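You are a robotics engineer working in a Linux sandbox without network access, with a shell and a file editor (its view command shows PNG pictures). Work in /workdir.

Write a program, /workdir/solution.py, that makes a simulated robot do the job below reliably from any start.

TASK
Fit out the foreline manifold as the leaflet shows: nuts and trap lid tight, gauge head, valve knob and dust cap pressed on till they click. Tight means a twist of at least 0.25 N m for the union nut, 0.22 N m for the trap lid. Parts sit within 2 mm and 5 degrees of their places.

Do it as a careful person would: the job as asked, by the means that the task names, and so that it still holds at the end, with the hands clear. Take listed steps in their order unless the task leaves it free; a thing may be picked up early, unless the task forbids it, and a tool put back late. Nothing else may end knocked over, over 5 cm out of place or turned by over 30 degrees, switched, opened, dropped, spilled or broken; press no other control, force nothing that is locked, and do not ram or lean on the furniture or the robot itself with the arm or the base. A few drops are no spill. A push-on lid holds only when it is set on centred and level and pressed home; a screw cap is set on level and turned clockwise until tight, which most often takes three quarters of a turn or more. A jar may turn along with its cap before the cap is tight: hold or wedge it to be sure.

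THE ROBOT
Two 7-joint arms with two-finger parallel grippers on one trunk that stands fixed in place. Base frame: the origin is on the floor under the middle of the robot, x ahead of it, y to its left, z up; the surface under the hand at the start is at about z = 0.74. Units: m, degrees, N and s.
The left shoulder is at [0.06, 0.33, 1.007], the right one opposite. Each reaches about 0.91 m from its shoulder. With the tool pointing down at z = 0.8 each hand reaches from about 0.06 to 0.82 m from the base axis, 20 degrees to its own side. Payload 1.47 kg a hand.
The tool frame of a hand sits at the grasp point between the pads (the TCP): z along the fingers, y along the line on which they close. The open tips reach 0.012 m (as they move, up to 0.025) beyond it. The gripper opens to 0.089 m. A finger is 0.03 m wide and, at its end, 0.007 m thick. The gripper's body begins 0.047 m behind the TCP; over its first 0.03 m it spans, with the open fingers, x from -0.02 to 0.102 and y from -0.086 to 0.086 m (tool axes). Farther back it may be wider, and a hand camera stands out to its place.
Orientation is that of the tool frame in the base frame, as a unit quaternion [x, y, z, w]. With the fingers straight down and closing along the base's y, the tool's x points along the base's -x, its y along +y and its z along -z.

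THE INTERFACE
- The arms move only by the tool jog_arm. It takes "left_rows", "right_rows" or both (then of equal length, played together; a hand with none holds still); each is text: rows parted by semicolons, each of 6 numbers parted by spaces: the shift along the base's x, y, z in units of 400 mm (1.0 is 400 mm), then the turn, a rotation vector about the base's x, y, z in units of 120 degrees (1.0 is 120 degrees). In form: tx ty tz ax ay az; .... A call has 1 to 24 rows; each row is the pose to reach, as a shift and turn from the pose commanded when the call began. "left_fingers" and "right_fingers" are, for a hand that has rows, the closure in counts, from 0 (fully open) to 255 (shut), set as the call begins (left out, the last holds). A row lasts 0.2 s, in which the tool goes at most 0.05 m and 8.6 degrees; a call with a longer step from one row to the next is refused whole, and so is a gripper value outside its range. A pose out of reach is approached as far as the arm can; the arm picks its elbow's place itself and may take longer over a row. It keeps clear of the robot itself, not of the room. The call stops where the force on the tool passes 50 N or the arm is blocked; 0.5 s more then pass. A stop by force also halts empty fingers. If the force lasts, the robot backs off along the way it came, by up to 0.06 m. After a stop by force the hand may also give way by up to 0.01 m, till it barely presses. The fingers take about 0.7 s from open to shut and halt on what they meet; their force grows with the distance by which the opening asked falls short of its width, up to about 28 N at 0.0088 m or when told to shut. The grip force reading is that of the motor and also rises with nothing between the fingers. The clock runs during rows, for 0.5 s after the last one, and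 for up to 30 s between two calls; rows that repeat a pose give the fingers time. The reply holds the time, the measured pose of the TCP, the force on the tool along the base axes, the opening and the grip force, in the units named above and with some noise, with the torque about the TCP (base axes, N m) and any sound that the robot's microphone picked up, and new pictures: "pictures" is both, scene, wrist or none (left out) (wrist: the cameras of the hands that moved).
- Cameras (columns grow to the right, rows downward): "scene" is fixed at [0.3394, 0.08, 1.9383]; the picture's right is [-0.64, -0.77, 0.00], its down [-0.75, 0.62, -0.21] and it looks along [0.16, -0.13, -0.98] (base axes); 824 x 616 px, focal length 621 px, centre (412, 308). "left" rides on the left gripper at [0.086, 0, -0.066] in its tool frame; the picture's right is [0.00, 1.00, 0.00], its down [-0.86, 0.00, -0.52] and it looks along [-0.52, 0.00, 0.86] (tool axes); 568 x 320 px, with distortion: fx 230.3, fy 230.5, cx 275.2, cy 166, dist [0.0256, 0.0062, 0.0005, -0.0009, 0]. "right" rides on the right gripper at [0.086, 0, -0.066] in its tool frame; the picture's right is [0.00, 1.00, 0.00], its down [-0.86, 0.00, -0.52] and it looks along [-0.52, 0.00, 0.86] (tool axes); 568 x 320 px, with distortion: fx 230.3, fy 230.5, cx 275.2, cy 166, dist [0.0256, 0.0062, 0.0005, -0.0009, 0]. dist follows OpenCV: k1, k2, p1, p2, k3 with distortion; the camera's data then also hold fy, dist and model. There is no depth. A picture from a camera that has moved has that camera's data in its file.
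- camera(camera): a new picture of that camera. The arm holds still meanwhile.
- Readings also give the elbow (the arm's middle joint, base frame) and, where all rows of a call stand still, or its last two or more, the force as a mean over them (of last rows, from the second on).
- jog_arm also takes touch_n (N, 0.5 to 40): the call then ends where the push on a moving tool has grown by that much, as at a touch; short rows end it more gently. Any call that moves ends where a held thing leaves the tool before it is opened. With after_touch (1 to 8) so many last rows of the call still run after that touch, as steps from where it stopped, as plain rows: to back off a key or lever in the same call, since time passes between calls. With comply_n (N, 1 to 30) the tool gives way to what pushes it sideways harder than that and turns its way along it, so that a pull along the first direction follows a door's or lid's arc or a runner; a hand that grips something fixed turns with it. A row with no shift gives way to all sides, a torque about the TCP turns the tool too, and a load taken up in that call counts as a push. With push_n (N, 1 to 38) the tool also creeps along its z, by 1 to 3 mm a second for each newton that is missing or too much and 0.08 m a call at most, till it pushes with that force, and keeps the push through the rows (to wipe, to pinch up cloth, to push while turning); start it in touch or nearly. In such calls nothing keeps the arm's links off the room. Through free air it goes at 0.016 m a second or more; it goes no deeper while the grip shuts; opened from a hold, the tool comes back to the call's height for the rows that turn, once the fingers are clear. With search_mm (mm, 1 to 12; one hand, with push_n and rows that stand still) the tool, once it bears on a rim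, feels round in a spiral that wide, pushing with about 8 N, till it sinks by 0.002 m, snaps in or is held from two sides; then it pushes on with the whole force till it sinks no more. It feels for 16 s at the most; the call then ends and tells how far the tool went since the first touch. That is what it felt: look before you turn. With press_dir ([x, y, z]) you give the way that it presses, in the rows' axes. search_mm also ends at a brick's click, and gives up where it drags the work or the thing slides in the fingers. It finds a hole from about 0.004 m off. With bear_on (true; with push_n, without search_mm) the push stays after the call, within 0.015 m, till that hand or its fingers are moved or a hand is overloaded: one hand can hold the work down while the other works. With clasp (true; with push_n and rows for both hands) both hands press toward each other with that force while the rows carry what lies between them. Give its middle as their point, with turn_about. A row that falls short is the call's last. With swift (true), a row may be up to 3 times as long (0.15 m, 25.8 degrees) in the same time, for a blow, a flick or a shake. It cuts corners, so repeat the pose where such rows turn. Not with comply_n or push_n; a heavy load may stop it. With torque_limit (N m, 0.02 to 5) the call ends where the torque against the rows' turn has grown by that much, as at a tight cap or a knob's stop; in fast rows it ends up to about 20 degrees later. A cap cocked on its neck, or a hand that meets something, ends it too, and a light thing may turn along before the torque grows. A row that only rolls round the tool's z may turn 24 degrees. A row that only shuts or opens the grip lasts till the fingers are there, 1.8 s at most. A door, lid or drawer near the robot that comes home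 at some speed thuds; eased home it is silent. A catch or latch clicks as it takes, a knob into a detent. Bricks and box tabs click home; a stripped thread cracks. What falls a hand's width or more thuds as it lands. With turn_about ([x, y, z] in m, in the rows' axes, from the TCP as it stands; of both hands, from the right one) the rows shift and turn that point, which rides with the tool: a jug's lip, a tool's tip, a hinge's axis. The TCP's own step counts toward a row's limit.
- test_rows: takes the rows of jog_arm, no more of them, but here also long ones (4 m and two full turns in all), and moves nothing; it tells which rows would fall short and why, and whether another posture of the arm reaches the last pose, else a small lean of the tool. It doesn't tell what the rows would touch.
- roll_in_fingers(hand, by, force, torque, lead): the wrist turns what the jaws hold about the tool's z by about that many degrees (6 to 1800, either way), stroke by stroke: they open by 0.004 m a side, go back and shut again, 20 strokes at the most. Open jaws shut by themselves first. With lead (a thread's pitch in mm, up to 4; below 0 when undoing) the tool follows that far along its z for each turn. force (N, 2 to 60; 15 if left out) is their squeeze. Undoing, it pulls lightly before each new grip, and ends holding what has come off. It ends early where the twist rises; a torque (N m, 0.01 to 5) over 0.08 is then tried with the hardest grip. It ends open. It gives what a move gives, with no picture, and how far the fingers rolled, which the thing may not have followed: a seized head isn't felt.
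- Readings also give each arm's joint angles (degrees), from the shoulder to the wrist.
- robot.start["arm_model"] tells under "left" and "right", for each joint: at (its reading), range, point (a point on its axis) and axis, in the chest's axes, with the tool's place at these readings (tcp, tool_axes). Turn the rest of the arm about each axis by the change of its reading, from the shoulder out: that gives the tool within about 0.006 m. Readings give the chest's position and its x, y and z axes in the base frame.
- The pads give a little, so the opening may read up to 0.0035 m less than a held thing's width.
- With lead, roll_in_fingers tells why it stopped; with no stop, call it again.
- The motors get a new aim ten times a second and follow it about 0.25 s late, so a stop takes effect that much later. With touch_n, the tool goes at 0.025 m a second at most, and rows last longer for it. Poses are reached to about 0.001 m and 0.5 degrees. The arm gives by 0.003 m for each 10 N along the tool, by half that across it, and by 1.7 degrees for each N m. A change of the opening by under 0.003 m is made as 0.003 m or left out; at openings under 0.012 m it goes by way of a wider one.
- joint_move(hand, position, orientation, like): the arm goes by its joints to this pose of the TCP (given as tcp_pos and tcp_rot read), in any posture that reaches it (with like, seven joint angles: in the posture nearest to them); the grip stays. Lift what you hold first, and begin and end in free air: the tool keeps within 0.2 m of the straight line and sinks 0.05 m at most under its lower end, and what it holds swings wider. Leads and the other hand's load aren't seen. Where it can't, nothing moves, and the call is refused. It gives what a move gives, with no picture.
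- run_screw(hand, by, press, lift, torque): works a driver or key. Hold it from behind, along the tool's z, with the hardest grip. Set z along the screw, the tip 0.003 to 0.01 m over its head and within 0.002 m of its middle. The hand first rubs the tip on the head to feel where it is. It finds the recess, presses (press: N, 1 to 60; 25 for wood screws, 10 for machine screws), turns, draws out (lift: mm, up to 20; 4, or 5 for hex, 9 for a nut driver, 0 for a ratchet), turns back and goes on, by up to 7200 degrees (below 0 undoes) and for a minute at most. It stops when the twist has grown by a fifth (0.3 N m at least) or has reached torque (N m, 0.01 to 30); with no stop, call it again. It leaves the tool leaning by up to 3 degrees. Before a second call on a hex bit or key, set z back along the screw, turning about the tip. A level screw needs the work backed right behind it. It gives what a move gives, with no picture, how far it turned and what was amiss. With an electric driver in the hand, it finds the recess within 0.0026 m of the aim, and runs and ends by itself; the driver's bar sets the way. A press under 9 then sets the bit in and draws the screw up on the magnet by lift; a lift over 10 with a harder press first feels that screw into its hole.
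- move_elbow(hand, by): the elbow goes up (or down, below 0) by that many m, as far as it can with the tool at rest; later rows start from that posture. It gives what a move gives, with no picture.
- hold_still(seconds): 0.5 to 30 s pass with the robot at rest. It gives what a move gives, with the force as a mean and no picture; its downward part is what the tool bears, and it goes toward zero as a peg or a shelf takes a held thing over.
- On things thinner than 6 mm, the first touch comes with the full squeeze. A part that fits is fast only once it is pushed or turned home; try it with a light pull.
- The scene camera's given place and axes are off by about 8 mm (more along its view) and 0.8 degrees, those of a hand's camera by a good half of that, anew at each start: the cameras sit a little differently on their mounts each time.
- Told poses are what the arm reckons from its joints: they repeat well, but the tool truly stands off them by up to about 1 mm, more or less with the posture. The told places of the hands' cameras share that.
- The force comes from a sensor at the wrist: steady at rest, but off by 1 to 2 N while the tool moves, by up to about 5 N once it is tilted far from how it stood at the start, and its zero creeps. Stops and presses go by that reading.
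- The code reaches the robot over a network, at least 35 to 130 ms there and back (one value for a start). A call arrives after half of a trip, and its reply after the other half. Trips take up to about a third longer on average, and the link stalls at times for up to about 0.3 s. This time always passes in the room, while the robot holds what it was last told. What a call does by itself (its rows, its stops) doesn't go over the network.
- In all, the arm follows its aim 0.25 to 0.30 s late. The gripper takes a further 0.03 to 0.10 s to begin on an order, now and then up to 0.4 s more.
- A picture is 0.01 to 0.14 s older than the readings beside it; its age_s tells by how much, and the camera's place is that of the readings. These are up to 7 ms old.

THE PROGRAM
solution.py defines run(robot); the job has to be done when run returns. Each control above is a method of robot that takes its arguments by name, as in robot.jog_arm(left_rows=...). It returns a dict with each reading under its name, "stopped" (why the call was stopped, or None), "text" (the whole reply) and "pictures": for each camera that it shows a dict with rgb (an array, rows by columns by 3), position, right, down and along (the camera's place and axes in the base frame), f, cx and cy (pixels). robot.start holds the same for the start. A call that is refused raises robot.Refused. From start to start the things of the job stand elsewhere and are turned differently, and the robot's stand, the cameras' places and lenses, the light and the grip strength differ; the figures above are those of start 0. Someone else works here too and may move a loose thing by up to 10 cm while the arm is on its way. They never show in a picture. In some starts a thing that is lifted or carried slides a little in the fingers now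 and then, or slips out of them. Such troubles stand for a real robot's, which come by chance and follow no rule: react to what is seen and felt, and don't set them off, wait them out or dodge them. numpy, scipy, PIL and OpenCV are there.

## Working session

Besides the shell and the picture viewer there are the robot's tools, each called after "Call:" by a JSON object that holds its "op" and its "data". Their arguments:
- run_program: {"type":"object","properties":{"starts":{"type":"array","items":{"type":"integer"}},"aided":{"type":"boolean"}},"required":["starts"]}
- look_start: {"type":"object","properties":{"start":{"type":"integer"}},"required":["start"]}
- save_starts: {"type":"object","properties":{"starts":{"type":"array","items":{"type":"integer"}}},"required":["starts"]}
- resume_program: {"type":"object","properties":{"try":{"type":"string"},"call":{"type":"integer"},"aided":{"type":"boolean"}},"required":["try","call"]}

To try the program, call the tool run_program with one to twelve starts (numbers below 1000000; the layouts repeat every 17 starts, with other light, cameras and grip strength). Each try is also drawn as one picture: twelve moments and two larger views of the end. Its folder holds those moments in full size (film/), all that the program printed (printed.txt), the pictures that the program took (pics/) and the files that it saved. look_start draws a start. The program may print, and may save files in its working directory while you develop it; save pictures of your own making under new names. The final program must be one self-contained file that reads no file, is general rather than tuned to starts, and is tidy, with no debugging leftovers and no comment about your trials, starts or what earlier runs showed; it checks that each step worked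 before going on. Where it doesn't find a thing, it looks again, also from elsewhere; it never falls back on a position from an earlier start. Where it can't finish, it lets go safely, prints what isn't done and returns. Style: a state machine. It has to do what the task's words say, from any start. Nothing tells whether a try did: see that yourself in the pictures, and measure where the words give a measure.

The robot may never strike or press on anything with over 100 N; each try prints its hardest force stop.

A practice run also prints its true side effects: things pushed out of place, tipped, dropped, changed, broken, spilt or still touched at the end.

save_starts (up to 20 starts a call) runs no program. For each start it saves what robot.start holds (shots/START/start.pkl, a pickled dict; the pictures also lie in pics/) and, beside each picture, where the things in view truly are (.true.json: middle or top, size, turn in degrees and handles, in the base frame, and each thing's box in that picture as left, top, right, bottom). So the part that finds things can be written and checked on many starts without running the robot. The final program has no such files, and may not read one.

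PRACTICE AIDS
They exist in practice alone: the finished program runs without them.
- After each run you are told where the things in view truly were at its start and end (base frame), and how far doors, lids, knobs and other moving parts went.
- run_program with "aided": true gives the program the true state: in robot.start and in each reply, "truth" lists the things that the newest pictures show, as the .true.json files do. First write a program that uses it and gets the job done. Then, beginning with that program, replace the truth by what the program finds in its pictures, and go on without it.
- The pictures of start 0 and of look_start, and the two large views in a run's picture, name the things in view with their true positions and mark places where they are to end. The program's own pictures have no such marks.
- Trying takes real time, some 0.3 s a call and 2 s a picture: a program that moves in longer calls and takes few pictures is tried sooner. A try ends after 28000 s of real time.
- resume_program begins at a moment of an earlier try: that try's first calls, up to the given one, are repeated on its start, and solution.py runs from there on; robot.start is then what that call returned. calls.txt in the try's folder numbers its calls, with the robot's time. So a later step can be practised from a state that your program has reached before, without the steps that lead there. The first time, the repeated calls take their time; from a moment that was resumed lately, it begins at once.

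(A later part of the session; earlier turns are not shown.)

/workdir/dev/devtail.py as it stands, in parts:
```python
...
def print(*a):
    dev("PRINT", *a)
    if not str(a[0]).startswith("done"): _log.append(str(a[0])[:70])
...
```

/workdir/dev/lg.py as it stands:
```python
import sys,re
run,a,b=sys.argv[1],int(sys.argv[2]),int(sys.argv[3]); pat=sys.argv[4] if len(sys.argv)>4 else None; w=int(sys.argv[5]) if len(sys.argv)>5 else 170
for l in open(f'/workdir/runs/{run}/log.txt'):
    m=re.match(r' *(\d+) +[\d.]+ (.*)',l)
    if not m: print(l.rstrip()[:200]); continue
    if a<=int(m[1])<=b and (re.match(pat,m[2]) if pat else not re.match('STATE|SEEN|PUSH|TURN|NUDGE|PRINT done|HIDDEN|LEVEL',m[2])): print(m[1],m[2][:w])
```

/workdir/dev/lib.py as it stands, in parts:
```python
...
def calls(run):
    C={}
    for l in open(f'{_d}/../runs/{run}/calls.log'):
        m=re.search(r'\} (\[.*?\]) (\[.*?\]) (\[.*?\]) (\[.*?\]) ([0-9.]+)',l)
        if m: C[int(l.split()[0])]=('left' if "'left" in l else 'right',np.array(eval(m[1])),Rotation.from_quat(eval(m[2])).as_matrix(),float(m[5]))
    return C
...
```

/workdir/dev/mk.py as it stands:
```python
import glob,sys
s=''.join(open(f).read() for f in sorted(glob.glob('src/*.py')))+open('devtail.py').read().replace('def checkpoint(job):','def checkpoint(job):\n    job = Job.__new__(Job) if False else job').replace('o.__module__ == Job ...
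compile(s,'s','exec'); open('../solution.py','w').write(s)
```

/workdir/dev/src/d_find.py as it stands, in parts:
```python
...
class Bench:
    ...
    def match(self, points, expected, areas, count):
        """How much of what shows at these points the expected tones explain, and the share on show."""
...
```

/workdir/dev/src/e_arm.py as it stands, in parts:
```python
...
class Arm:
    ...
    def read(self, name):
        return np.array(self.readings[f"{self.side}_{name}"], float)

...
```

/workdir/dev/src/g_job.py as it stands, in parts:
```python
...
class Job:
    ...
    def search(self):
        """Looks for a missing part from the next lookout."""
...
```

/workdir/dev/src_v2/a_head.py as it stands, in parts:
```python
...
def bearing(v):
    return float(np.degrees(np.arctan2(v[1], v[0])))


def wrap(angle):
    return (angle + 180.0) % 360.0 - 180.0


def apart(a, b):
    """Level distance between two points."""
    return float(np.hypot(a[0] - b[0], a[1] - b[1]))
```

Call:
{"op": "run_program", "data": {"starts": [51,52,53,54,55,56,57,58,59,60], "aided": true}}

```text
start 51: the program ran to its end; ended at 878 s after 429 calls; force stops 0; side effects: none; picture: runs/021_start51/film.png
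truly, at the start (base frame, m): small centring ring middle [0.511, 0.255, 0.745], turned -144.0 degrees; gauge tube middle [0.76, -0.162, 0.766], turned -23.0 degrees; small centring ring middle [0.766, -0.029, 0.745], turned 54.0 degrees; valve housing middle [0.574, -0.007, 0.763], turned -149.0 degrees; small centring ring middle [0.49, -0.319, 0.745], turned 146.0 degrees; blanking stopper middle [0.873, -0.435, 0.756], turned 163.0 degrees; small centring ring middle [0.812, 0.136, 0.745], turned 20.0 degrees; hose nozzle middle [0.786, -0.273, 0.765], turned 32.0 degrees; drying cartridge middle [0.756, 0.213, 0.763], turned 0.0 degrees; large centring ring middle [0.67, 0.24, 0.745], turned 176.0 degrees; union nut middle [0.681, 0.109, 0.752], turned -176.0 degrees; union nut middle [0.506, 0.125, 0.752], turned -63.0 degrees; union nut middle [0.501, -0.065, 0.752], turned -96.0 degrees; union nut middle [0.6, 0.121, 0.752], turned 167.0 degrees; gauge head middle [0.51, -0.249, 0.758], turned 42.0 degrees; valve knob middle [0.696, -0.409, 0.748], turned 164.0 degrees
truly, at the end (base frame, m): small centring ring middle [0.511, 0.255, 0.745], turned -144.0 degrees; gauge tube middle [0.76, -0.162, 0.766], turned -23.0 degrees; small centring ring middle [0.766, -0.029, 0.745], turned 54.0 degrees; valve housing middle [0.55, 0.032, 0.763], turned -179.0 degrees; small centring ring middle [0.49, -0.319, 0.745], turned 146.0 degrees; blanking stopper middle [0.873, -0.435, 0.756], turned 163.0 degrees; small centring ring middle [0.812, 0.136, 0.745], turned 20.0 degrees; hose nozzle middle [0.568, -0.418, 0.765], turned 37.0 degrees; drying cartridge middle [0.756, 0.213, 0.763], turned 0.0 degrees; large centring ring middle [0.67, 0.24, 0.745],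 turned 176.0 degrees; union nut middle [0.681, 0.109, 0.752], turned -176.0 degrees; union nut middle [0.506, 0.125, 0.752], turned -63.0 degrees; union nut middle [0.531, -0.076, 0.752], turned -69.0 degrees; union nut middle [0.6, 0.121, 0.752], turned 167.0 degrees; gauge head middle [0.51, -0.249, 0.758], turned 42.0 degrees; valve knob middle [0.675, -0.436, 0.748], turned 160.0 degrees
nozzle drop ok 2/65; knob drop ok 3/32; nut flip ok 6+3/138; housing drop ok 3/24; cap flip ok 4+3/111

start 52: the program ran to its end; ended at 1759 s after 554 calls; force stops 0; side effects: vac gauge on the floor; picture: runs/021_start52/film.png
truly, at the start (base frame, m): small centring ring middle [0.38, 0.049, 0.745], turned -70.0 degrees; gauge tube middle [0.429, -0.098, 0.766], turned -109.0 degrees; small centring ring middle [0.661, 0.209, 0.745], turned 48.0 degrees; valve housing middle [0.547, -0.291, 0.763], turned 36.0 degrees; small centring ring middle [0.67, 0.039, 0.745], turned 127.0 degrees; blanking stopper middle [0.671, -0.102, 0.756], turned -172.0 degrees; small centring ring middle [0.493, 0.09, 0.745], turned 104.0 degrees; hose nozzle middle [0.432, -0.259, 0.765], turned -135.0 degrees; drying cartridge middle [0.405, 0.357, 0.763], turned 16.0 degrees; large centring ring middle [0.494, 0.351, 0.745], turned 124.0 degrees; union nut middle [0.436, 0.249, 0.752], turned -119.0 degrees; union nut middle [0.752, 0.382, 0.752], turned -123.0 degrees; union nut middle [0.477, 0.161, 0.752], turned -146.0 degrees; union nut middle [0.339, -0.044, 0.752], turned 50.0 degrees; gauge head middle [0.461, 0.007, 0.758], turned 116.0 degrees; valve knob middle [0.374, -0.171, 0.748], turned -133.0 degrees
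truly, at the end (base frame, m): small centring ring middle [0.38, 0.049, 0.745], turned -70.0 degrees; gauge tube middle [-0.072, -0.626, 0.015], turned -7.0 degrees; small centring ring middle [0.661, 0.209, 0.745], turned 48.0 degrees; valve housing middle [0.547, -0.291, 0.763], turned 36.0 degrees; small centring ring middle [0.67, 0.039, 0.745], turned 127.0 degrees; blanking stopper middle [0.468, -0.141, 0.756], turned -162.0 degrees; small centring ring middle [0.493, 0.09, 0.745], turned 104.0 degrees; hose nozzle middle [0.449, -0.232, 0.765], turned 112.0 degrees; drying cartridge middle [0.405, 0.357, 0.763], turned 16.0 degrees; large centring ring middle [0.494, 0.351, 0.745], turned 124.0 degrees; union nut middle [0.436, 0.249, 0.752], turned -119.0 degrees; union nut middle [0.752, 0.382, 0.752], turned -123.0 degrees; union nut middle [0.477, 0.161, 0.752], turned -146.0 degrees; union nut middle [0.339, -0.044, 0.752], turned 50.0 degrees; gauge head middle [0.461, 0.007, 0.758], turned 116.0 degrees; valve knob middle [0.594, 0.326, 0.748], turned 38.0 degrees
tube drop FAIL 17/122; lid drop FAIL 17/97; knob flip ok 6+6/142; nozzle drop ok 2/48; stopper drop ok 5/63

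start 53: the program ran to its end; ended at 622 s after 322 calls; force stops 0; side effects: none; picture: runs/021_start53/film.png
truly, at the start (base frame, m): small centring ring middle [0.428, 0.233, 0.745], turned 134.0 degrees; gauge tube middle [0.409, -0.179, 0.766], turned -93.0 degrees; small centring ring middle [0.339, 0.487, 0.745], turned -99.0 degrees; valve housing middle [0.338, -0.27, 0.763], turned 98.0 degrees; small centring ring middle [0.644, -0.078, 0.745], turned 103.0 degrees; blanking stopper middle [0.457, -0.308, 0.756], turned 121.0 degrees; small centring ring middle [0.625, 0.229, 0.745], turned 0.0 degrees; hose nozzle middle [0.607, 0.075, 0.765], turned 36.0 degrees; drying cartridge middle [0.584, 0.361, 0.763], turned -50.0 degrees; large centring ring middle [0.414, 0.422, 0.745], turned 93.0 degrees; union nut middle [0.355, 0.332, 0.752], turned 114.0 degrees; union nut middle [0.516, 0.496, 0.752], turned -163.0 degrees; union nut middle [0.287, 0.149, 0.752], turned -170.0 degrees; union nut middle [0.405, 0.131, 0.752], turned -148.0 degrees; gauge head middle [0.4, -0.015, 0.758], turned 77.0 degrees; valve knob middle [0.342, -0.205, 0.748], turned -103.0 degrees
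truly, at the end (base frame, m): small centring ring middle [0.428, 0.233, 0.745], turned 134.0 degrees; gauge tube middle [0.346, -0.11, 0.766], turned 54.0 degrees; small centring ring middle [0.339, 0.487, 0.745], turned -99.0 degrees; valve housing middle [0.327, 0.052, 0.763], turned 63.0 degrees; small centring ring middle [0.644, -0.078, 0.745], turned 103.0 degrees; blanking stopper middle [0.457, -0.308, 0.756], turned 121.0 degrees; small centring ring middle [0.625, 0.229, 0.745], turned 0.0 degrees; hose nozzle middle [0.607, 0.075, 0.765], turned 36.0 degrees; drying cartridge middle [0.584, 0.361, 0.763], turned -50.0 degrees; large centring ring middle [0.414, 0.422, 0.745], turned 93.0 degrees; union nut middle [0.355, 0.332, 0.752], turned 114.0 degrees; union nut middle [0.516, 0.496, 0.752], turned -163.0 degrees; union nut middle [0.287, 0.149, 0.752], turned -170.0 degrees; union nut middle [0.405, 0.131, 0.752], turned -148.0 degrees; gauge head middle [0.4, -0.015, 0.758], turned 77.0 degrees; valve knob middle [0.381, -0.243, 0.748], turned -55.0 degrees
housing drop ok 1/31; tube drop ok 2/34; cap flip ok 4+3/111; lid drop FAIL 17/21; knob drop FAIL 17/25

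start 54: the program ran to its end; ended at 1736 s after 678 calls; force stops 0; side effects: vac head on the floor; picture: runs/021_start54/film.png
truly, at the start (base frame, m): small centring ring middle [0.551, 0.142, 0.745], turned 135.0 degrees; gauge tube middle [0.617, -0.304, 0.766], turned 39.0 degrees; small centring ring middle [0.424, 0.376, 0.745], turned -42.0 degrees; valve housing middle [0.798, 0.127, 0.763], turned 81.0 degrees; small centring ring middle [0.575, 0.238, 0.745], turned -92.0 degrees; blanking stopper middle [0.429, -0.389, 0.756], turned -151.0 degrees; small centring ring middle [0.534, -0.155, 0.745], turned -178.0 degrees; hose nozzle middle [0.699, -0.107, 0.765], turned -45.0 degrees; drying cartridge middle [0.637, 0.3, 0.763], turned -137.0 degrees; large centring ring middle [0.707, -0.007, 0.745], turned -95.0 degrees; union nut middle [0.719, 0.368, 0.752], turned -54.0 degrees; union nut middle [0.464, 0.188, 0.752], turned 95.0 degrees; union nut middle [0.426, 0.076, 0.752], turned -94.0 degrees; union nut middle [0.488, -0.023, 0.752], turned -175.0 degrees; gauge head middle [0.506, -0.217, 0.758], turned -173.0 degrees; valve knob middle [0.547, -0.366, 0.748], turned 127.0 degrees
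truly, at the end (base frame, m): small centring ring middle [0.551, 0.142, 0.745], turned 135.0 degrees; gauge tube middle [0.536, 0.203, 0.766], turned 85.0 degrees; small centring ring middle [0.424, 0.376, 0.745], turned -42.0 degrees; valve housing middle [0.796, 0.047, 0.757], turned -159.0 degrees; small centring ring middle [0.575, 0.238, 0.745], turned -92.0 degrees; blanking stopper middle [0.463, -0.319, 0.756], turned 170.0 degrees; small centring ring middle [0.534, -0.155, 0.745], turned -178.0 degrees; hose nozzle middle [0.699, -0.107, 0.765], turned -45.0 degrees; large centring ring middle [0.707, -0.007, 0.745], turned -95.0 degrees; union nut middle [0.719, 0.368, 0.752], turned -54.0 degrees; union nut middle [0.464, 0.188, 0.752], turned 95.0 degrees; union nut middle [0.426, 0.076, 0.752], turned -94.0 degrees; union nut middle [0.488, -0.023, 0.752], turned -176.0 degrees; valve knob middle [0.489, -0.067, 0.748], turned -65.0 degrees; dust cap middle [0.763, -0.404, 0.752], turned 152.0 degrees; trap lid middle [0.44, -0.128, 0.761], turned 127.0 degrees
stopper drop ok 2/55; head drop FAIL 19/225; knob flip FAIL 17/41; housing drop FAIL 17/186; tube drop ok 7/89

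start 55: the program ran to its end; ended at 1327 s after 667 calls; force stops 0; side effects: none; picture: runs/021_start55/film.png
truly, at the start (base frame, m): small centring ring middle [0.569, -0.109, 0.745], turned 101.0 degrees; gauge tube middle [0.668, -0.3, 0.766], turned -170.0 degrees; small centring ring middle [0.56, 0.189, 0.745], turned 39.0 degrees; valve housing middle [0.566, -0.208, 0.763], turned -48.0 degrees; small centring ring middle [0.493, -0.148, 0.745], turned 74.0 degrees; blanking stopper middle [0.516, -0.4, 0.756], turned 26.0 degrees; small centring ring middle [0.587, -0.301, 0.745], turned -169.0 degrees; hose nozzle middle [0.774, -0.004, 0.765], turned -138.0 degrees; drying cartridge middle [0.585, 0.348, 0.763], turned 140.0 degrees; large centring ring middle [0.785, 0.316, 0.745], turned -107.0 degrees; union nut middle [0.667, 0.311, 0.752], turned 135.0 degrees; union nut middle [0.522, 0.078, 0.752], turned -112.0 degrees; union nut middle [0.568, -0.015, 0.752], turned -84.0 degrees; union nut middle [0.779, 0.144, 0.752], turned 35.0 degrees; gauge head middle [0.497, -0.259, 0.758], turned -76.0 degrees; valve knob middle [0.597, -0.408, 0.748], turned -21.0 degrees
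truly, at the end (base frame, m): small centring ring middle [0.569, -0.109, 0.745], turned 101.0 degrees; gauge tube middle [0.462, 0.229, 0.755], turned -45.0 degrees; small centring ring middle [0.559, 0.186, 0.745], turned 39.0 degrees; valve housing middle [0.566, -0.208, 0.763], turned -48.0 degrees; small centring ring middle [0.493, -0.148, 0.745], turned 74.0 degrees; blanking stopper middle [0.516, -0.4, 0.756], turned 26.0 degrees; small centring ring middle [0.587, -0.301, 0.745], turned -169.0 degrees; hose nozzle middle [0.585, 0.115, 0.765], turned -161.0 degrees; drying cartridge middle [0.658, -0.298, 0.763], turned 65.0 degrees; large centring ring middle [0.785, 0.316, 0.745], turned -107.0 degrees; union nut middle [0.667, 0.311, 0.752], turned 135.0 degrees; union nut middle [0.522, 0.078, 0.752], turned -112.0 degrees; union nut middle [0.585, -0.03, 0.752], turned -114.0 degrees; union nut middle [0.779, 0.144, 0.752], turned 35.0 degrees; gauge head middle [0.497, -0.259, 0.758], turned -76.0 degrees; valve knob middle [0.597, -0.408, 0.748], turned -21.0 degrees
nozzle drop ok 5/101; tube drop FAIL 17/35; nut drop ok nospot1/17; lid drop FAIL 17/229; cartridge drop FAIL 17/219

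start 56: the program ran to its end; ended at 850 s after 330 calls; force stops 0; side effects: none; picture: runs/021_start56/film.png
truly, at the start (base frame, m): small centring ring middle [0.736, -0.064, 0.745], turned -58.0 degrees; gauge tube middle [0.531, -0.181, 0.766], turned 149.0 degrees; small centring ring middle [0.673, 0.22, 0.745], turned 28.0 degrees; valve housing middle [0.524, -0.076, 0.763], turned 86.0 degrees; small centring ring middle [0.428, -0.011, 0.745], turned -156.0 degrees; blanking stopper middle [0.5, -0.313, 0.756], turned -4.0 degrees; small centring ring middle [0.726, 0.016, 0.745], turned 167.0 degrees; hose nozzle middle [0.426, -0.128, 0.765], turned -102.0 degrees; drying cartridge middle [0.712, 0.145, 0.763], turned -61.0 degrees; large centring ring middle [0.534, 0.189, 0.745], turned 53.0 degrees; union nut middle [0.428, 0.21, 0.752], turned -96.0 degrees; union nut middle [0.419, 0.129, 0.752], turned -100.0 degrees; union nut middle [0.532, 0.098, 0.752], turned 173.0 degrees; union nut middle [0.526, 0.296, 0.752], turned -62.0 degrees; gauge head middle [0.456, -0.207, 0.758], turned -73.0 degrees; valve knob middle [0.693, -0.261, 0.748], turned -122.0 degrees
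truly, at the end (base frame, m): small centring ring middle [0.736, -0.064, 0.745], turned -58.0 degrees; gauge tube middle [0.531, -0.181, 0.766], turned 149.0 degrees; small centring ring middle [0.673, 0.22, 0.745], turned 28.0 degrees; valve housing middle [0.524, -0.076, 0.763], turned 86.0 degrees; small centring ring middle [0.428, -0.011, 0.745], turned -156.0 degrees; blanking stopper middle [0.452, -0.322, 0.756], turned 4.0 degrees; small centring ring middle [0.726, 0.016, 0.745], turned 167.0 degrees; hose nozzle middle [0.426, -0.128, 0.765], turned -102.0 degrees; drying cartridge middle [0.712, 0.145, 0.763], turned -61.0 degrees; large centring ring middle [0.534, 0.189, 0.745], turned 53.0 degrees; union nut middle [0.428, 0.21, 0.752], turned -96.0 degrees; union nut middle [0.418, 0.13, 0.752], turned -99.0 degrees; union nut middle [0.539, 0.107, 0.752], turned 166.0 degrees; union nut middle [0.526, 0.296, 0.752], turned -62.0 degrees; gauge head middle [0.745, -0.309, 0.758], turned 41.0 degrees; valve knob middle [0.693, -0.261, 0.748], turned -122.0 degrees
lid drop FAIL 17/121; cap drop ok 3/70; head drop FAIL 17/38; nut flip FAIL 17/10; stopper drop FAIL nospot17/13

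start 57: the program ran to its end; ended at 1247 s after 514 calls; force stops 0; side effects: vac gauge on the floor; picture: runs/021_start57/film.png
truly, at the start (base frame, m): small centring ring middle [0.468, 0.085, 0.745], turned -86.0 degrees; gauge tube middle [0.449, -0.388, 0.766], turned 87.0 degrees; small centring ring middle [0.706, -0.162, 0.745], turned -130.0 degrees; valve housing middle [0.527, -0.324, 0.763], turned 26.0 degrees; small centring ring middle [0.704, -0.09, 0.745], turned -127.0 degrees; blanking stopper middle [0.689, -0.234, 0.756], turned 152.0 degrees; small centring ring middle [0.494, -0.498, 0.745], turned -62.0 degrees; hose nozzle middle [0.72, -0.449, 0.765], turned -146.0 degrees; drying cartridge middle [0.673, 0.138, 0.763], turned -70.0 degrees; large centring ring middle [0.6, 0.216, 0.745], turned 166.0 degrees; union nut middle [0.516, 0.277, 0.752], turned 12.0 degrees; union nut middle [0.449, 0.006, 0.752], turned 107.0 degrees; union nut middle [0.533, 0.019, 0.752], turned -10.0 degrees; union nut middle [0.522, -0.091, 0.752], turned -43.0 degrees; gauge head middle [0.526, -0.175, 0.758], turned -9.0 degrees; valve knob middle [0.641, -0.387, 0.748], turned 170.0 degrees
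truly, at the end (base frame, m): small centring ring middle [0.468, 0.085, 0.745], turned -86.0 degrees; small centring ring middle [0.706, -0.162, 0.745], turned -130.0 degrees; valve housing middle [0.527, -0.324, 0.763], turned 26.0 degrees; small centring ring middle [0.704, -0.09, 0.745], turned -127.0 degrees; blanking stopper middle [0.689, -0.234, 0.756], turned 152.0 degrees; small centring ring middle [0.494, -0.498, 0.745], turned -62.0 degrees; hose nozzle middle [0.72, -0.449, 0.765], turned -146.0 degrees; drying cartridge middle [0.517, 0.157, 0.763], turned 36.0 degrees; large centring ring middle [0.6, 0.216, 0.745], turned 166.0 degrees; union nut middle [0.516, 0.277, 0.752], turned 12.0 degrees; union nut middle [0.449, 0.006, 0.752], turned 107.0 degrees; union nut middle [0.533, 0.019, 0.752], turned -10.0 degrees; union nut middle [0.621, 0.129, 0.752], turned -104.0 degrees; gauge head middle [0.48, -0.401, 0.758], turned -18.0 degrees; valve knob middle [0.571, -0.455, 0.748], turned 179.0 degrees; dust cap middle [0.593, -0.38, 0.752], turned -101.0 degrees
knob flip ok 4+6/133; tube drop FAIL 17/118; cartridge drop ok 1/32; head flip ok 6+6/130; nut flip FAIL 17/29

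start 58: the program ran to its end; ended at 1318 s after 522 calls; force stops 0; side effects: vac vent on the floor; picture: runs/021_start58/film.png
truly, at the start (base frame, m): small centring ring middle [0.733, 0.126, 0.745], turned 5.0 degrees; gauge tube middle [0.547, -0.325, 0.766], turned 134.0 degrees; small centring ring middle [0.767, -0.104, 0.745], turned -95.0 degrees; valve housing middle [0.54, -0.25, 0.763], turned 51.0 degrees; small centring ring middle [0.591, -0.082, 0.745], turned -13.0 degrees; blanking stopper middle [0.573, -0.435, 0.756], turned -169.0 degrees; small centring ring middle [0.563, 0.008, 0.745], turned -89.0 degrees; hose nozzle middle [0.745, -0.29, 0.765], turned -95.0 degrees; drying cartridge middle [0.536, 0.256, 0.763], turned -55.0 degrees; large centring ring middle [0.598, 0.13, 0.745], turned -56.0 degrees; union nut middle [0.621, 0.284, 0.752], turned 72.0 degrees; union nut middle [0.737, 0.225, 0.752], turned 138.0 degrees; union nut middle [0.491, -0.016, 0.752], turned -100.0 degrees; union nut middle [0.49, -0.105, 0.752], turned -178.0 degrees; gauge head middle [0.483, 0.082, 0.758], turned -100.0 degrees; valve knob middle [0.472, -0.454, 0.748], turned -150.0 degrees
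truly, at the end (base frame, m): small centring ring middle [0.733, 0.126, 0.745], turned 5.0 degrees; gauge tube middle [0.547, -0.325, 0.766], turned 134.0 degrees; small centring ring middle [0.767, -0.104, 0.745], turned -95.0 degrees; valve housing middle [0.333, -0.456, 0.015], turned 176.0 degrees; small centring ring middle [0.591, -0.082, 0.745], turned -13.0 degrees; blanking stopper middle [0.585, -0.419, 0.756], turned -164.0 degrees; small centring ring middle [0.563, 0.008, 0.745], turned -89.0 degrees; hose nozzle middle [0.745, -0.29, 0.765], turned -95.0 degrees; drying cartridge middle [0.536, 0.256, 0.763], turned -55.0 degrees; large centring ring middle [0.598, 0.13, 0.745], turned -56.0 degrees; union nut middle [0.621, 0.284, 0.752], turned 72.0 degrees; union nut middle [0.737, 0.225, 0.752], turned 138.0 degrees; union nut middle [0.491, -0.016, 0.752], turned -100.0 degrees; union nut middle [0.462, -0.071, 0.752], turned -171.0 degrees; gauge head middle [0.675, -0.419, 0.758], turned -34.0 degrees; valve knob middle [0.495, -0.167, 0.748], turned -48.0 degrees
lid drop FAIL 17/147; head flip ok 7+3/120; stopper drop ok 2/47; knob drop ok 10/60; housing drop FAIL 18/87

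start 59: the program ran to its end; ended at 426 s after 231 calls; force stops 0; side effects: none; picture: runs/021_start59/film.png
truly, at the start (base frame, m): small centring ring middle [0.438, 0.141, 0.745], turned 44.0 degrees; gauge tube middle [0.363, -0.397, 0.766], turned -72.0 degrees; small centring ring middle [0.248, -0.272, 0.745], turned 56.0 degrees; valve housing middle [0.346, -0.205, 0.763], turned -107.0 degrees; small centring ring middle [0.516, 0.062, 0.745], turned 57.0 degrees; blanking stopper middle [0.513, -0.146, 0.756], turned -42.0 degrees; small centring ring middle [0.239, -0.447, 0.745], turned 164.0 degrees; hose nozzle middle [0.52, -0.349, 0.765], turned -119.0 degrees; drying cartridge middle [0.321, 0.121, 0.763], turned 30.0 degrees; large centring ring middle [0.245, 0.166, 0.745], turned 83.0 degrees; union nut middle [0.557, 0.168, 0.752], turned -108.0 degrees; union nut middle [0.286, 0.032, 0.752], turned -47.0 degrees; union nut middle [0.36, 0.274, 0.752], turned 123.0 degrees; union nut middle [0.508, -0.033, 0.752], turned -94.0 degrees; gauge head middle [0.303, -0.059, 0.758], turned -13.0 degrees; valve knob middle [0.338, -0.297, 0.748], turned 27.0 degrees
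truly, at the end (base frame, m): gauge tube middle [0.363, -0.397, 0.766], turned -72.0 degrees; small centring ring middle [0.248, -0.272, 0.745], turned 56.0 degrees; valve housing middle [0.553, -0.077, 0.763], turned 114.0 degrees; small centring ring middle [0.516, 0.062, 0.745], turned 57.0 degrees; blanking stopper middle [0.513, -0.146, 0.756], turned -42.0 degrees; small centring ring middle [0.239, -0.447, 0.745], turned 164.0 degrees; hose nozzle middle [0.52, -0.349, 0.765], turned -119.0 degrees; drying cartridge middle [0.321, 0.121, 0.763], turned 30.0 degrees; large centring ring middle [0.245, 0.166, 0.745], turned 83.0 degrees; union nut middle [0.557, 0.168, 0.752], turned -108.0 degrees; union nut middle [0.313, 0.025, 0.752], turned 175.0 degrees; union nut middle [0.36, 0.274, 0.752], turned 123.0 degrees; union nut middle [0.508, -0.033, 0.752], turned -94.0 degrees; gauge head middle [0.303, -0.059, 0.758], turned -13.0 degrees; valve knob middle [0.338, -0.297, 0.748], turned 27.0 degrees; dust cap middle [0.233, -0.16, 0.752], turned -13.0 degrees
lid drop ok 3/35; housing drop FAIL 17/21; nut flip FAIL 17/53; cartridge drop FAIL 17/8; head drop FAIL 17/9

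start 60: the program ran to its end; ended at 846 s after 343 calls; force stops 0; side effects: vac head on the floor; picture: runs/021_start60/film.png
truly, at the start (base frame, m): small centring ring middle [0.501, 0.239, 0.745], turned -111.0 degrees; gauge tube middle [0.479, -0.087, 0.766], turned 2.0 degrees; small centring ring middle [0.467, -0.014, 0.745], turned 161.0 degrees; valve housing middle [0.403, 0.092, 0.763], turned 163.0 degrees; small centring ring middle [0.388, -0.027, 0.745], turned -145.0 degrees; blanking stopper middle [0.399, -0.099, 0.756], turned 175.0 degrees; small centring ring middle [0.653, 0.164, 0.745], turned -104.0 degrees; hose nozzle middle [0.505, -0.197, 0.765], turned -54.0 degrees; drying cartridge middle [0.707, 0.282, 0.763], turned 49.0 degrees; large centring ring middle [0.61, 0.362, 0.745], turned 158.0 degrees; union nut middle [0.443, 0.403, 0.752], turned -113.0 degrees; union nut middle [0.487, 0.125, 0.752], turned -110.0 degrees; union nut middle [0.643, 0.048, 0.752], turned -152.0 degrees; union nut middle [0.427, 0.317, 0.752], turned 132.0 degrees; gauge head middle [0.651, -0.075, 0.758], turned -79.0 degrees; valve knob middle [0.419, -0.262, 0.748], turned -163.0 degrees
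truly, at the end (base frame, m): small centring ring middle [0.501, 0.239, 0.745], turned -111.0 degrees; gauge tube middle [0.479, -0.087, 0.766], turned 2.0 degrees; small centring ring middle [0.467, -0.014, 0.745], turned 161.0 degrees; valve housing middle [0.432, 0.056, 0.763], turned -135.0 degrees; small centring ring middle [0.388, -0.027, 0.745], turned -145.0 degrees; blanking stopper middle [0.399, -0.099, 0.756], turned 175.0 degrees; small centring ring middle [0.653, 0.164, 0.745], turned -104.0 degrees; hose nozzle middle [0.468, -0.16, 0.765], turned 2.0 degrees; drying cartridge middle [0.707, 0.282, 0.763], turned 49.0 degrees; large centring ring middle [0.61, 0.362, 0.745], turned 158.0 degrees; union nut middle [0.439, 0.413, 0.752], turned -117.0 degrees; union nut middle [0.487, 0.125, 0.752], turned -110.0 degrees; union nut middle [0.643, 0.048, 0.752], turned -152.0 degrees; union nut middle [0.402, 0.309, 0.752], turned 122.0 degrees; valve knob middle [0.486, 0.038, 0.748], turned -108.0 degrees; dust cap middle [0.426, -0.2, 0.752], turned 167.0 degrees
nozzle drop ok 3/55; housing drop ok 2/47; lid drop FAIL 17/101; head flip FAIL 17/33; knob drop ok nospot1/17
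```

```bash
cd /workdir/dev; cat > ep.py <<'EOF'
import sys,re,glob,collections
for d in sorted(glob.glob(f'../runs/{sys.argv[1]}_*')):
    eps=[]
    for l in open(d+'/log.txt'):
        m=re.match(r' *(\d+) +[\d.]+ (.*)',l)
        if not m: continue
        if m[2].startswith('EPISODE'): eps.append([m[1],m[2][8:],collections.Counter()])
        elif m[2].startswith('PRINT setback') and eps: eps[-1][2][re.sub(r'\d+(\.\d+)?','#',m[2][15:])[:75]]+=1
    for n,e,c in eps:
        if sum(c.values())>1: print(d[-2:],n,e,dict(c))
EOF
python ep.py 021
```

```text
52 82 gauge tube drop {'the gauge tube is not to be seen': 2, 'the gauge tube is not on its port': 1, 'the fingers shut to # mm on the gauge tube': 2}
52 204 trap lid drop {'no hand can get at the trap lid': 16}
52 301 valve knob flip {'a finger met something over the valve knob': 1, 'the valve knob is not where it was seen': 1}
53 266 trap lid drop {'it found no way there; nothing moved': 9, 'there is no room to set the trap lid down': 7}
53 288 valve knob drop {'the left hand did not get there: out of reach': 8}
54 121 gauge head drop {'the gauge head is not to be seen': 4, 'the gauge head is not on its port': 3}
54 346 valve knob flip {'it found no way there; nothing moved': 15}
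54 388 valve housing drop {'the valve housing left the fingers': 1, 'the valve housing is not to be seen': 3, 'the valve housing is not on its port': 3}
54 574 gauge tube drop {'the left hand did not get there: out of reach': 1, 'the gauge tube is not where it was seen': 1}
55 58 hose nozzle drop {'a finger met something over the hose nozzle': 1, 'the hose nozzle is not where it was seen': 1}
55 159 gauge tube drop {'it found no way there; nothing moved': 7, 'there is no room to set the gauge tube down': 8}
56 66 trap lid drop {'the trap lid is not where it was seen': 4, 'the bench is not free there': 1, 'there is no room to set the trap lid down': 6}
56 258 gauge head drop {'it found no way there; nothing moved': 8, 'there is no room to set the gauge head down': 8}
56 297 union nut flip {'there is no room to set the union nut down': 16}
56 308 blanking stopper drop {'the blanking stopper is not where it was seen': 1, 'there is no room to set the blanking stopper down': 14}
57 200 gauge tube drop {'the gauge tube is not to be seen': 2, 'the gauge tube is not on its port': 1, 'the fingers shut to # mm on the gauge tube': 2}
57 350 gauge head flip {'the gauge head is not where it was seen': 2, 'the bench is not free there': 1}
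57 480 union nut flip {'it found no way there; nothing moved': 4, 'there is no room to set the union nut down': 11}
58 58 trap lid drop {'the trap lid is not where it was seen': 6}
58 205 gauge head flip {'it found no way there; nothing moved': 3}
58 372 valve knob drop {'the valve knob is not where it was seen': 4, 'no hand can get at the valve knob': 1}
58 432 valve housing drop {'the valve housing is not to be seen': 1, 'the fingers shut to # mm on the valve housing': 4}
59 127 valve housing drop {'it found no way there; nothing moved': 11, 'there is no room to set the valve housing down': 5}
59 149 union nut flip {'the left hand did not get there: out of reach': 1, 'there is no room to set the union nut down': 12}
59 203 drying cartridge drop {'the left hand did not get there: out of reach': 8}
59 211 gauge head drop {'the left hand did not get there: out of reach': 8}
60 184 trap lid drop {'no hand can get at the trap lid': 2, 'the trap lid is not where it was seen': 5}
60 285 gauge head flip {'it found no way there; nothing moved': 7, 'there is no room to set the gauge head down': 7}
```

```bash
cd /workdir/dev; python lg.py 021_start53 266 300 | head -30; sed -n '280,292p' ../runs/021_start53/calls.log | cut -c1-330
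```

```text
266 EPISODE trap lid drop
266 CHOSE trap lid on the trap port left [ 0.5048 -0.1833  0.74  ] lean 0 yaw 51 tilt 0 clr 15.0 cost 4.4  0
270 AGAIN [-1.1  1.1  0. ] 15.0
275 HELD trap lid w 0.0578 [ 0.   0.  28.1]
279 PRINT setback: it found no way there; nothing moved
280 PRINT setback: it found no way there; nothing moved
281 PRINT setback: it found no way there; nothing moved
282 PRINT setback: it found no way there; nothing moved
283 PRINT setback: it found no way there; nothing moved
284 PRINT setback: it found no way there; nothing moved
285 PRINT setback: it found no way there; nothing moved
286 PRINT setback: it found no way there; nothing moved
287 PRINT setback: it found no way there; nothing moved
287 PRINT setback: there is no room to set the trap lid down
287 PRINT setback: there is no room to set the trap lid down
287 PRINT setback: there is no room to set the trap lid down
287 PRINT setback: there is no room to set the trap lid down
287 PRINT setback: there is no room to set the trap lid down
287 PRINT setback: there is no room to set the trap lid down
287 PRINT setback: there is no room to set the trap lid down
288 TEXT ['heard: thud']
288 EPISODE valve knob drop
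288 CHOSE valve knob on the vent port left [ 0.3459 -0.2205  0.74  ] lean 0 yaw -53 tilt 0 clr 35.0 cost 3.8  0
290 JUMP left [ 77.1  -2.  -14.2 106.   -0.6  76.  100.4] [-0.0005  0.0004  0.0002]
293 AGAIN [-0.4  0.8  0. ] 34.7
298 HELD valve knob w 0.0338 [-0.3 -0.  27.3]
280 570.2 jog_arm {'left_rows': 2} [0.3256, -0.0581, 1.0465] [0.887, -0.461, 0.0, -0.001] [0.3, 0.5, -1.4] [-0.05, 0.02, -0.01] 0.0578 [81.4, 40.4, -55.6, 61.0, -147.8, -92.9, 160.3] [0.1351, 0.126, 1.2109] 
281 571.4 jog_arm {'left_rows': 2} [0.3256, -0.0581, 1.0465] [0.887, -0.461, 0.0, -0.001] [0.4, 0.6, -1.4] [-0.06, 0.03, -0.01] 0.0578 [81.4, 40.4, -55.6, 61.0, -147.8, -92.9, 160.3] [0.1351, 0.126, 1.2109] 
282 572.8 jog_arm {'left_rows': 2} [0.3257, -0.0582, 1.0464] [0.887, -0.461, 0.001, 0.002] [0.3, 0.4, -1.8] [-0.05, 0.02, -0.01] 0.0578 [81.6, 40.0, -55.6, 61.5, -147.8, -92.5, 160.2] [0.134, 0.128, 1.212] 
283 574.3 jog_arm {'left_rows': 2} [0.3249, -0.0572, 1.0477] [0.888, -0.46, 0.0, -0.001] [0.1, 0.7, -1.2] [-0.08, -0.01, -0.02] 0.0578 [81.7, 40.1, -55.7, 61.3, -148.0, -92.9, 160.3] [0.133, 0.1269, 1.212] 
284 575.6 jog_arm {'left_rows': 2} [0.3258, -0.0582, 1.0468] [0.887, -0.461, 0.0, -0.001] [0.3, 0.8, -1.2] [-0.09, 0.02, -0.01] 0.0578 [81.3, 40.4, -55.6, 60.9, -147.7, -93.0, 160.3] [0.135, 0.126, 1.2111] 
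285 576.9 jog_arm {'left_rows': 2} [0.3258, -0.0582, 1.0469] [0.888, -0.46, 0.0, -0.001] [0.4, 0.9, -1.1] [-0.11, 0.04, -0.01] 0.0578 [81.3, 40.4, -55.6, 60.9, -147.7, -93.0, 160.3] [0.135, 0.126, 1.2111] 
286 578.2 jog_arm {'left_rows': 2} [0.325, -0.058, 1.0465] [0.888, -0.46, 0.002, 0.002] [0.4, 0.7, -0.9] [-0.08, 0.04, -0.01] 0.0578 [81.9, 39.8, -55.7, 62.0, -147.8, -92.2, 160.2] [0.1319, 0.1279, 1.2128] 
287 579.5 jog_arm {'left_rows': 2} [0.3251, -0.0581, 1.0472] [0.888, -0.46, 0.0, -0.001] [0.2, 0.6, -0.9] [-0.07, 0.02, -0.01] 0.0578 [81.5, 40.3, -55.7, 61.0, -147.8, -93.0, 160.4] [0.134, 0.1259, 1.211] 
288 580.6 jog_arm {'left_rows': 1, 'left_fingers': 25} [0.3251, -0.0581, 1.0473] [0.888, -0.46, 0.0, -0.001] [0.2, 0.5, 0.2] [-0.05, 0.01, -0.02] 0.0802 [81.5, 40.3, -55.7, 61.0, -147.8, -93.0, 160.4] [0.134, 0.1259, 1.211] ['heard: thud']
289 581.7 jog_arm {'left_rows': 2} [0.3251, -0.0584, 1.0462] [0.887, -0.461, 0.0, -0.001] [0.3, 0.5, 0.2] [-0.06, 0.03, -0.01] 0.0802 [81.6, 40.3, -55.7, 61.2, -147.8, -92.8, 160.3] [0.134, 0.1259, 1.211] 
290 586.1 joint_move {'hand': 'left', 'position': [0.2766183746592994, -0.08715679718170144, 1.0468], 'like': [62.56917293045105, 0, 0, 110, 0, 75, 100.0], 'orientation': [0.9471239931493882, 0.32086779458331055, 0.0, 0.0]} [0.2761, -0.0868, 1.047] [0.948, 0.32, 0.001, 0.0] [-0.1, 0.8, -0.2] [-0.1, -0.01, -0.03] 0.0802 [77.1, -2
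291 588.3 jog_arm {'left_rows': 8, 'left_fingers': 111} [0.3466, -0.2206, 0.8399] [0.947, 0.321, -0.001, -0.001] [0.1, 0.4, 0.1] [-0.04, 0.0, -0.01] 0.0502 [70.8, 37.1, -10.9, 86.8, 7.9, 57.1, 95.2] [0.1412, 0.128, 1.2099] 
292 589.3 jog_arm {'left_rows': 2} [0.3457, -0.2212, 0.8259] [0.947, 0.321, -0.001, -0.001] [0.3, 0.7, -0.1] [-0.09, 0.03, -0.02] 0.0502 [70.8, 38.2, -10.6, 87.4, 8.1, 55.2, 95.1] [0.142, 0.1239, 1.2049] 
```

```bash
cd /workdir/dev; cat > cj.py <<'EOF'
import sys,re
run,a,b=sys.argv[1],int(sys.argv[2]),int(sys.argv[3])
from lib import *
for l in open(f'../runs/{run}/calls.log'):
    n=int(l.split()[0])
    if a<=n<=b:
        m=re.search(r'\} (\[.*?\]) (\[.*?\]) (\[.*?\]) (\[.*?\]) ([0-9.]+) (\[.*?\]) (\[.*?\])(.*)',l)
        if not m: print(l[:60].strip()); continue
        A=Rotation.from_quat(eval(m[2])).as_matrix(); p=np.array(eval(m[1])); left="'left" in l; sh=np.array([0.06,0.33 if left else -0.33,1.007])
        print(n,l.split()[2][:5],'L' if left else 'R',p.round(3),'r %.2f tw %.0f tilt %.0f'%(apart(p,sh),wrap(bearing(A[:,0])-bearing(p-sh)),np.degrees(np.arcsin(A[2,0]))),np.round(eval(m[6])).astype(int),'F',np.round(eval(m[3])).astype(int),m[8][:110])
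EOF
python cj.py 021_start59 140 156; python cj.py 021_start54 380 388; python cj.py 021_start57 500 514
```

```text
Traceback (most recent call last):
  File "/workdir/dev/cj.py", line 4, in <module>
    for l in open(f'../runs/{run}/calls.log'):
             ~~~~^^^^^^^^^^^^^^^^^^^^^^^^^^^^
FileNotFoundError: [Errno 2] No such file or directory: '../runs/<function run at 0x7f40564793a0>/calls.log'
Traceback (most recent call last):
  File "/workdir/dev/cj.py", line 4, in <module>
    for l in open(f'../runs/{run}/calls.log'):
             ~~~~^^^^^^^^^^^^^^^^^^^^^^^^^^^^
FileNotFoundError: [Errno 2] No such file or directory: '../runs/<function run at 0x7fbc026ed3a0>/calls.log'
Traceback (most recent call last):
  File "/workdir/dev/cj.py", line 4, in <module>
    for l in open(f'../runs/{run}/calls.log'):
             ~~~~^^^^^^^^^^^^^^^^^^^^^^^^^^^^
FileNotFoundError: [Errno 2] No such file or directory: '../runs/<function run at 0x7f05277f13a0>/calls.log'
```

```bash
cd /workdir/dev; python - <<'EOF'
s=open('cj.py').read().replace("run,a,b=sys.argv[1],int(sys.argv[2]),int(sys.argv[3])\nfrom lib import *","from lib import *\nrun,a,b=sys.argv[1],int(sys.argv[2]),int(sys.argv[3])"); open('cj.py','w').write(s)
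EOF
python cj.py 021_start53 266 280; echo; python cj.py 021_start59 138 156; echo; python cj.py 021_start54 362 375; echo; python cj.py 021_start57 503 512
```

```text
266 jog_a L [0.489 0.359 0.833] r 0.43 tw -0 tilt 0 [-27   5  24 136  -3  39   2] F [0 1 0]  
267 jog_a L [0.49  0.358 0.843] r 0.43 tw -0 tilt -0 [-27   4  24 135  -2  42   1] F [0 1 0]  
268 jog_a L [ 0.504 -0.184  0.843] r 0.68 tw 10 tilt 0 [ 31  54  32  63 -28  70  23] F [0 1 0]  
269 jog_a L [ 0.505 -0.183  0.82 ] r 0.68 tw 10 tilt -0 [ 31  56  32  64 -28  68  22] F [0 1 0]  
270 jog_a L [ 0.505 -0.183  0.82 ] r 0.68 tw 10 tilt -0 [ 31  56  32  64 -28  68  22] F [0 1 0]  
271 jog_a L [ 0.504 -0.182  0.82 ] r 0.68 tw 100 tilt 0 [ 39  52  17  65 -14  64 107] F [0 1 0]  
272 jog_a L [ 0.504 -0.183  0.761] r 0.68 tw 100 tilt 0 [ 40  57  15  66 -15  58 107] F [0 1 0]  
273 jog_a L [ 0.504 -0.183  0.758] r 0.68 tw 100 tilt 0 [ 40  57  15  66 -15  58 107] F [0 1 1]  ["stopped in row 7 (left hand): the force on the tool changed by as much as was asked; the commanded pose now
274 jog_a L [ 0.504 -0.182  0.768] r 0.68 tw 100 tilt 0 [ 40  56  15  67 -15  59 107] F [0 0 0]  
275 jog_a L [ 0.503 -0.182  0.768] r 0.68 tw 100 tilt -0 [ 40  56  15  67 -15  59 107] F [0 1 0]  
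276 jog_a L [ 0.502 -0.182  0.84 ] r 0.68 tw 100 tilt 0 [ 40  51  16  64 -13  67 106] F [ 0  1 -1]  
277 jog_a L [ 0.432 -0.213  0.84 ] r 0.66 tw 1 tilt 60 [  31   34   25  108 -168   19  155] F [ 0  1 -1]  
278 jog_a L [ 0.432 -0.212  0.848] r 0.66 tw -0 tilt 60 [  31   33   25  108 -167   19  155] F [ 0  1 -1]  
279 jog_a L [ 0.326 -0.058  1.047] r 0.47 tw 1 tilt -0 [  81   40  -56   61 -148  -93  160] F [ 0  1 -1]  
280 jog_a L [ 0.326 -0.058  1.046] r 0.47 tw 1 tilt -0 [  81   40  -56   61 -148  -93  160] F [ 0  0 -1]  

138 jog_a R [ 0.475 -0.109  1.047] r 0.47 tw 41 tilt 0 [  51   38  -48   60 -152  -92  121] F [ 0  0 -1]  
139 jog_a R [ 0.475 -0.11   1.048] r 0.47 tw 42 tilt -0 [  51   38  -48   61 -153  -92  121] F [ 0  0 -2]  
140 jog_a R [ 0.475 -0.11   1.047] r 0.47 tw 42 tilt -0 [  51   38  -48   60 -152  -92  121] F [ 0  0 -1]  
141 jog_a R [ 0.475 -0.11   1.047] r 0.47 tw 42 tilt 0 [  51   38  -48   61 -152  -91  121] F [ 0  0 -1]  
142 jog_a R [ 0.475 -0.11   1.047] r 0.47 tw 42 tilt -0 [  51   38  -48   61 -152  -92  121] F [ 0  0 -1]  
143 jog_a R [ 0.475 -0.11   1.047] r 0.47 tw 42 tilt -0 [  51   38  -48   61 -152  -92  121] F [ 0  0 -1]  
144 jog_a R [ 0.476 -0.109  1.047] r 0.47 tw 42 tilt 0 [  51   38  -48   61 -152  -91  121] F [ 0  0 -1]  
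145 jog_a R [ 0.476 -0.11   1.047] r 0.47 tw 42 tilt -0 [  51   38  -48   60 -152  -92  121] F [ 0  0 -1]  
146 jog_a R [ 0.474 -0.11   1.047] r 0.47 tw 41 tilt -0 [  51   38  -49   61 -152  -91  121] F [ 0  0 -1]  
147 jog_a R [ 0.474 -0.11   1.047] r 0.47 tw 42 tilt -0 [  51   38  -49   61 -152  -91  121] F [ 0  0 -1]  
148 jog_a R [ 0.476 -0.109  1.047] r 0.47 tw 42 tilt 0 [  51   38  -48   61 -152  -92  121] F [ 0  0 -1]  
149 jog_a R [ 0.475 -0.109  1.047] r 0.47 tw 42 tilt 0 [  51   38  -48   61 -152  -91  121] F [0 0 0]  ['heard: thud']
150 jog_a R [ 0.476 -0.11   1.047] r 0.47 tw 42 tilt -0 [  51   38  -49   61 -152  -92  121] F [0 0 0]  
151 joint R [0.309 0.068 1.047] r 0.47 tw -80 tilt -0 [ 78  -2 -20 106  -1  76  80] F [0 0 0]  
152 jog_a R [0.287 0.031 0.821] r 0.43 tw -80 tilt -0 [ 74   6 -16 137   3  37  78] F [0 0 0]  
153 jog_a R [0.287 0.031 0.821] r 0.43 tw -80 tilt -0 [ 74   6 -16 137   3  37  78] F [0 0 0]  
154 jog_a R [0.286 0.031 0.821] r 0.43 tw 10 tilt 0 [ 66   6  -8 137   2  37 -11] F [0 0 0]  
155 jog_a R [0.287 0.032 0.762] r 0.43 tw 10 tilt 0 [ 71  15 -12 138   7  27 -15] F [0 0 0]  
156 jog_a R [0.287 0.033 0.76 ] r 0.43 tw 10 tilt -0 [ 71  16 -12 138   7  28 -15] F [1 0 1]  ["stopped in row 5 (right hand): the force on the tool changed by as much as was asked; the commanded pose no

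362 jog_a R [ 0.481 -0.228  0.824] r 0.43 tw -30 tilt 0 [ 20   6  -7 136   1  38  29] F [-1 -1  0]  
363 jog_a R [ 0.481 -0.228  0.824] r 0.43 tw -30 tilt 0 [ 20   6  -7 136   1  38  29] F [-1 -1  0]  
364 jog_a R [ 0.482 -0.228  0.827] r 0.43 tw -30 tilt 0 [ 20   6  -7 135   1  39  29] F [-1 -1  0]  
365 jog_a R [ 0.485 -0.218  0.829] r 0.44 tw 59 tilt -30 [ 24  20   2 115 -25  68 -34] F [-1 -1  0]  
366 jog_a R [ 0.485 -0.217  0.771] r 0.44 tw 59 tilt -30 [ 24  27   2 116 -26  61 -31] F [-1 -1  1]  
367 jog_a R [ 0.486 -0.217  0.767] r 0.44 tw 59 tilt -30 [ 23  28   2 116 -26  60 -31] F [-1 -1  1]  ["stopped in row 7 (right hand): the force on the tool changed by as much as was asked; the commanded pose no
368 jog_a R [ 0.485 -0.218  0.771] r 0.44 tw 58 tilt -30 [ 24  27   2 116 -27  60 -30] F [-1 -1  0]  
369 jog_a R [ 0.485 -0.218  0.771] r 0.44 tw 59 tilt -30 [ 24  27   2 116 -27  60 -30] F [-1 -1  0]  
370 jog_a R [ 0.485 -0.218  0.858] r 0.44 tw 59 tilt -30 [ 23  17   3 114 -24  72 -36] F [-1  0  0]  
371 jog_a R [ 0.458 -0.234  0.856] r 0.41 tw 0 tilt 62 [ 131  -50 -116  170   13  -80  -45] F [-2 -1  1]  
372 jog_a R [ 0.458 -0.234  0.865] r 0.41 tw -0 tilt 62 [ 129  -48 -113  170   15  -79  -44] F [-2 -1  1]  
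373 jog_a R [ 0.516 -0.22   1.046] r 0.47 tw -0 tilt 0 [ 164  -43 -115   63  141  -94 -155] F [-1  0  1]  
374 jog_a R [ 0.518 -0.22   1.048] r 0.47 tw -0 tilt 0 [ 165  -44 -115   62  141  -95 -156] F [-1 -1  0]  
375 jog_a R [ 0.517 -0.219  1.046] r 0.47 tw -0 tilt 0 [ 164  -43 -115   62  141  -95 -155] F [-1  0  0]  

503 jog_a R [ 0.479 -0.096  0.839] r 0.48 tw -100 tilt -30 [ 12  14   7 125  39  49  61] F [0 0 0]  
504 jog_a R [ 0.475 -0.11   0.839] r 0.47 tw 30 tilt 54 [ -62   51   74  133 -176    0  109] F [0 0 0]  
505 jog_a R [ 0.473 -0.11   0.839] r 0.47 tw 41 tilt 62 [ -63   68   71  125 -176  -12   89] F [0 0 0]  
506 jog_a R [ 0.475 -0.11   1.047] r 0.47 tw 41 tilt -0 [  33   33  -10   59 -175  -89  135] F [0 0 0]  
507 jog_a R [ 0.475 -0.11   1.047] r 0.47 tw 41 tilt -0 [  33   33  -10   59 -175  -88  136] F [1 0 0]  
508 jog_a R [ 0.475 -0.11   1.048] r 0.47 tw 41 tilt 0 [  33   33  -10   59 -174  -89  135] F [0 0 0]  
509 jog_a R [ 0.475 -0.11   1.048] r 0.47 tw 41 tilt 0 [  36   32  -15   60 -172  -88  134] F [0 0 0]  
510 jog_a R [ 0.475 -0.109  1.047] r 0.47 tw 41 tilt 0 [  36   33  -15   60 -172  -88  134] F [1 0 1]  ['heard: thud']
```

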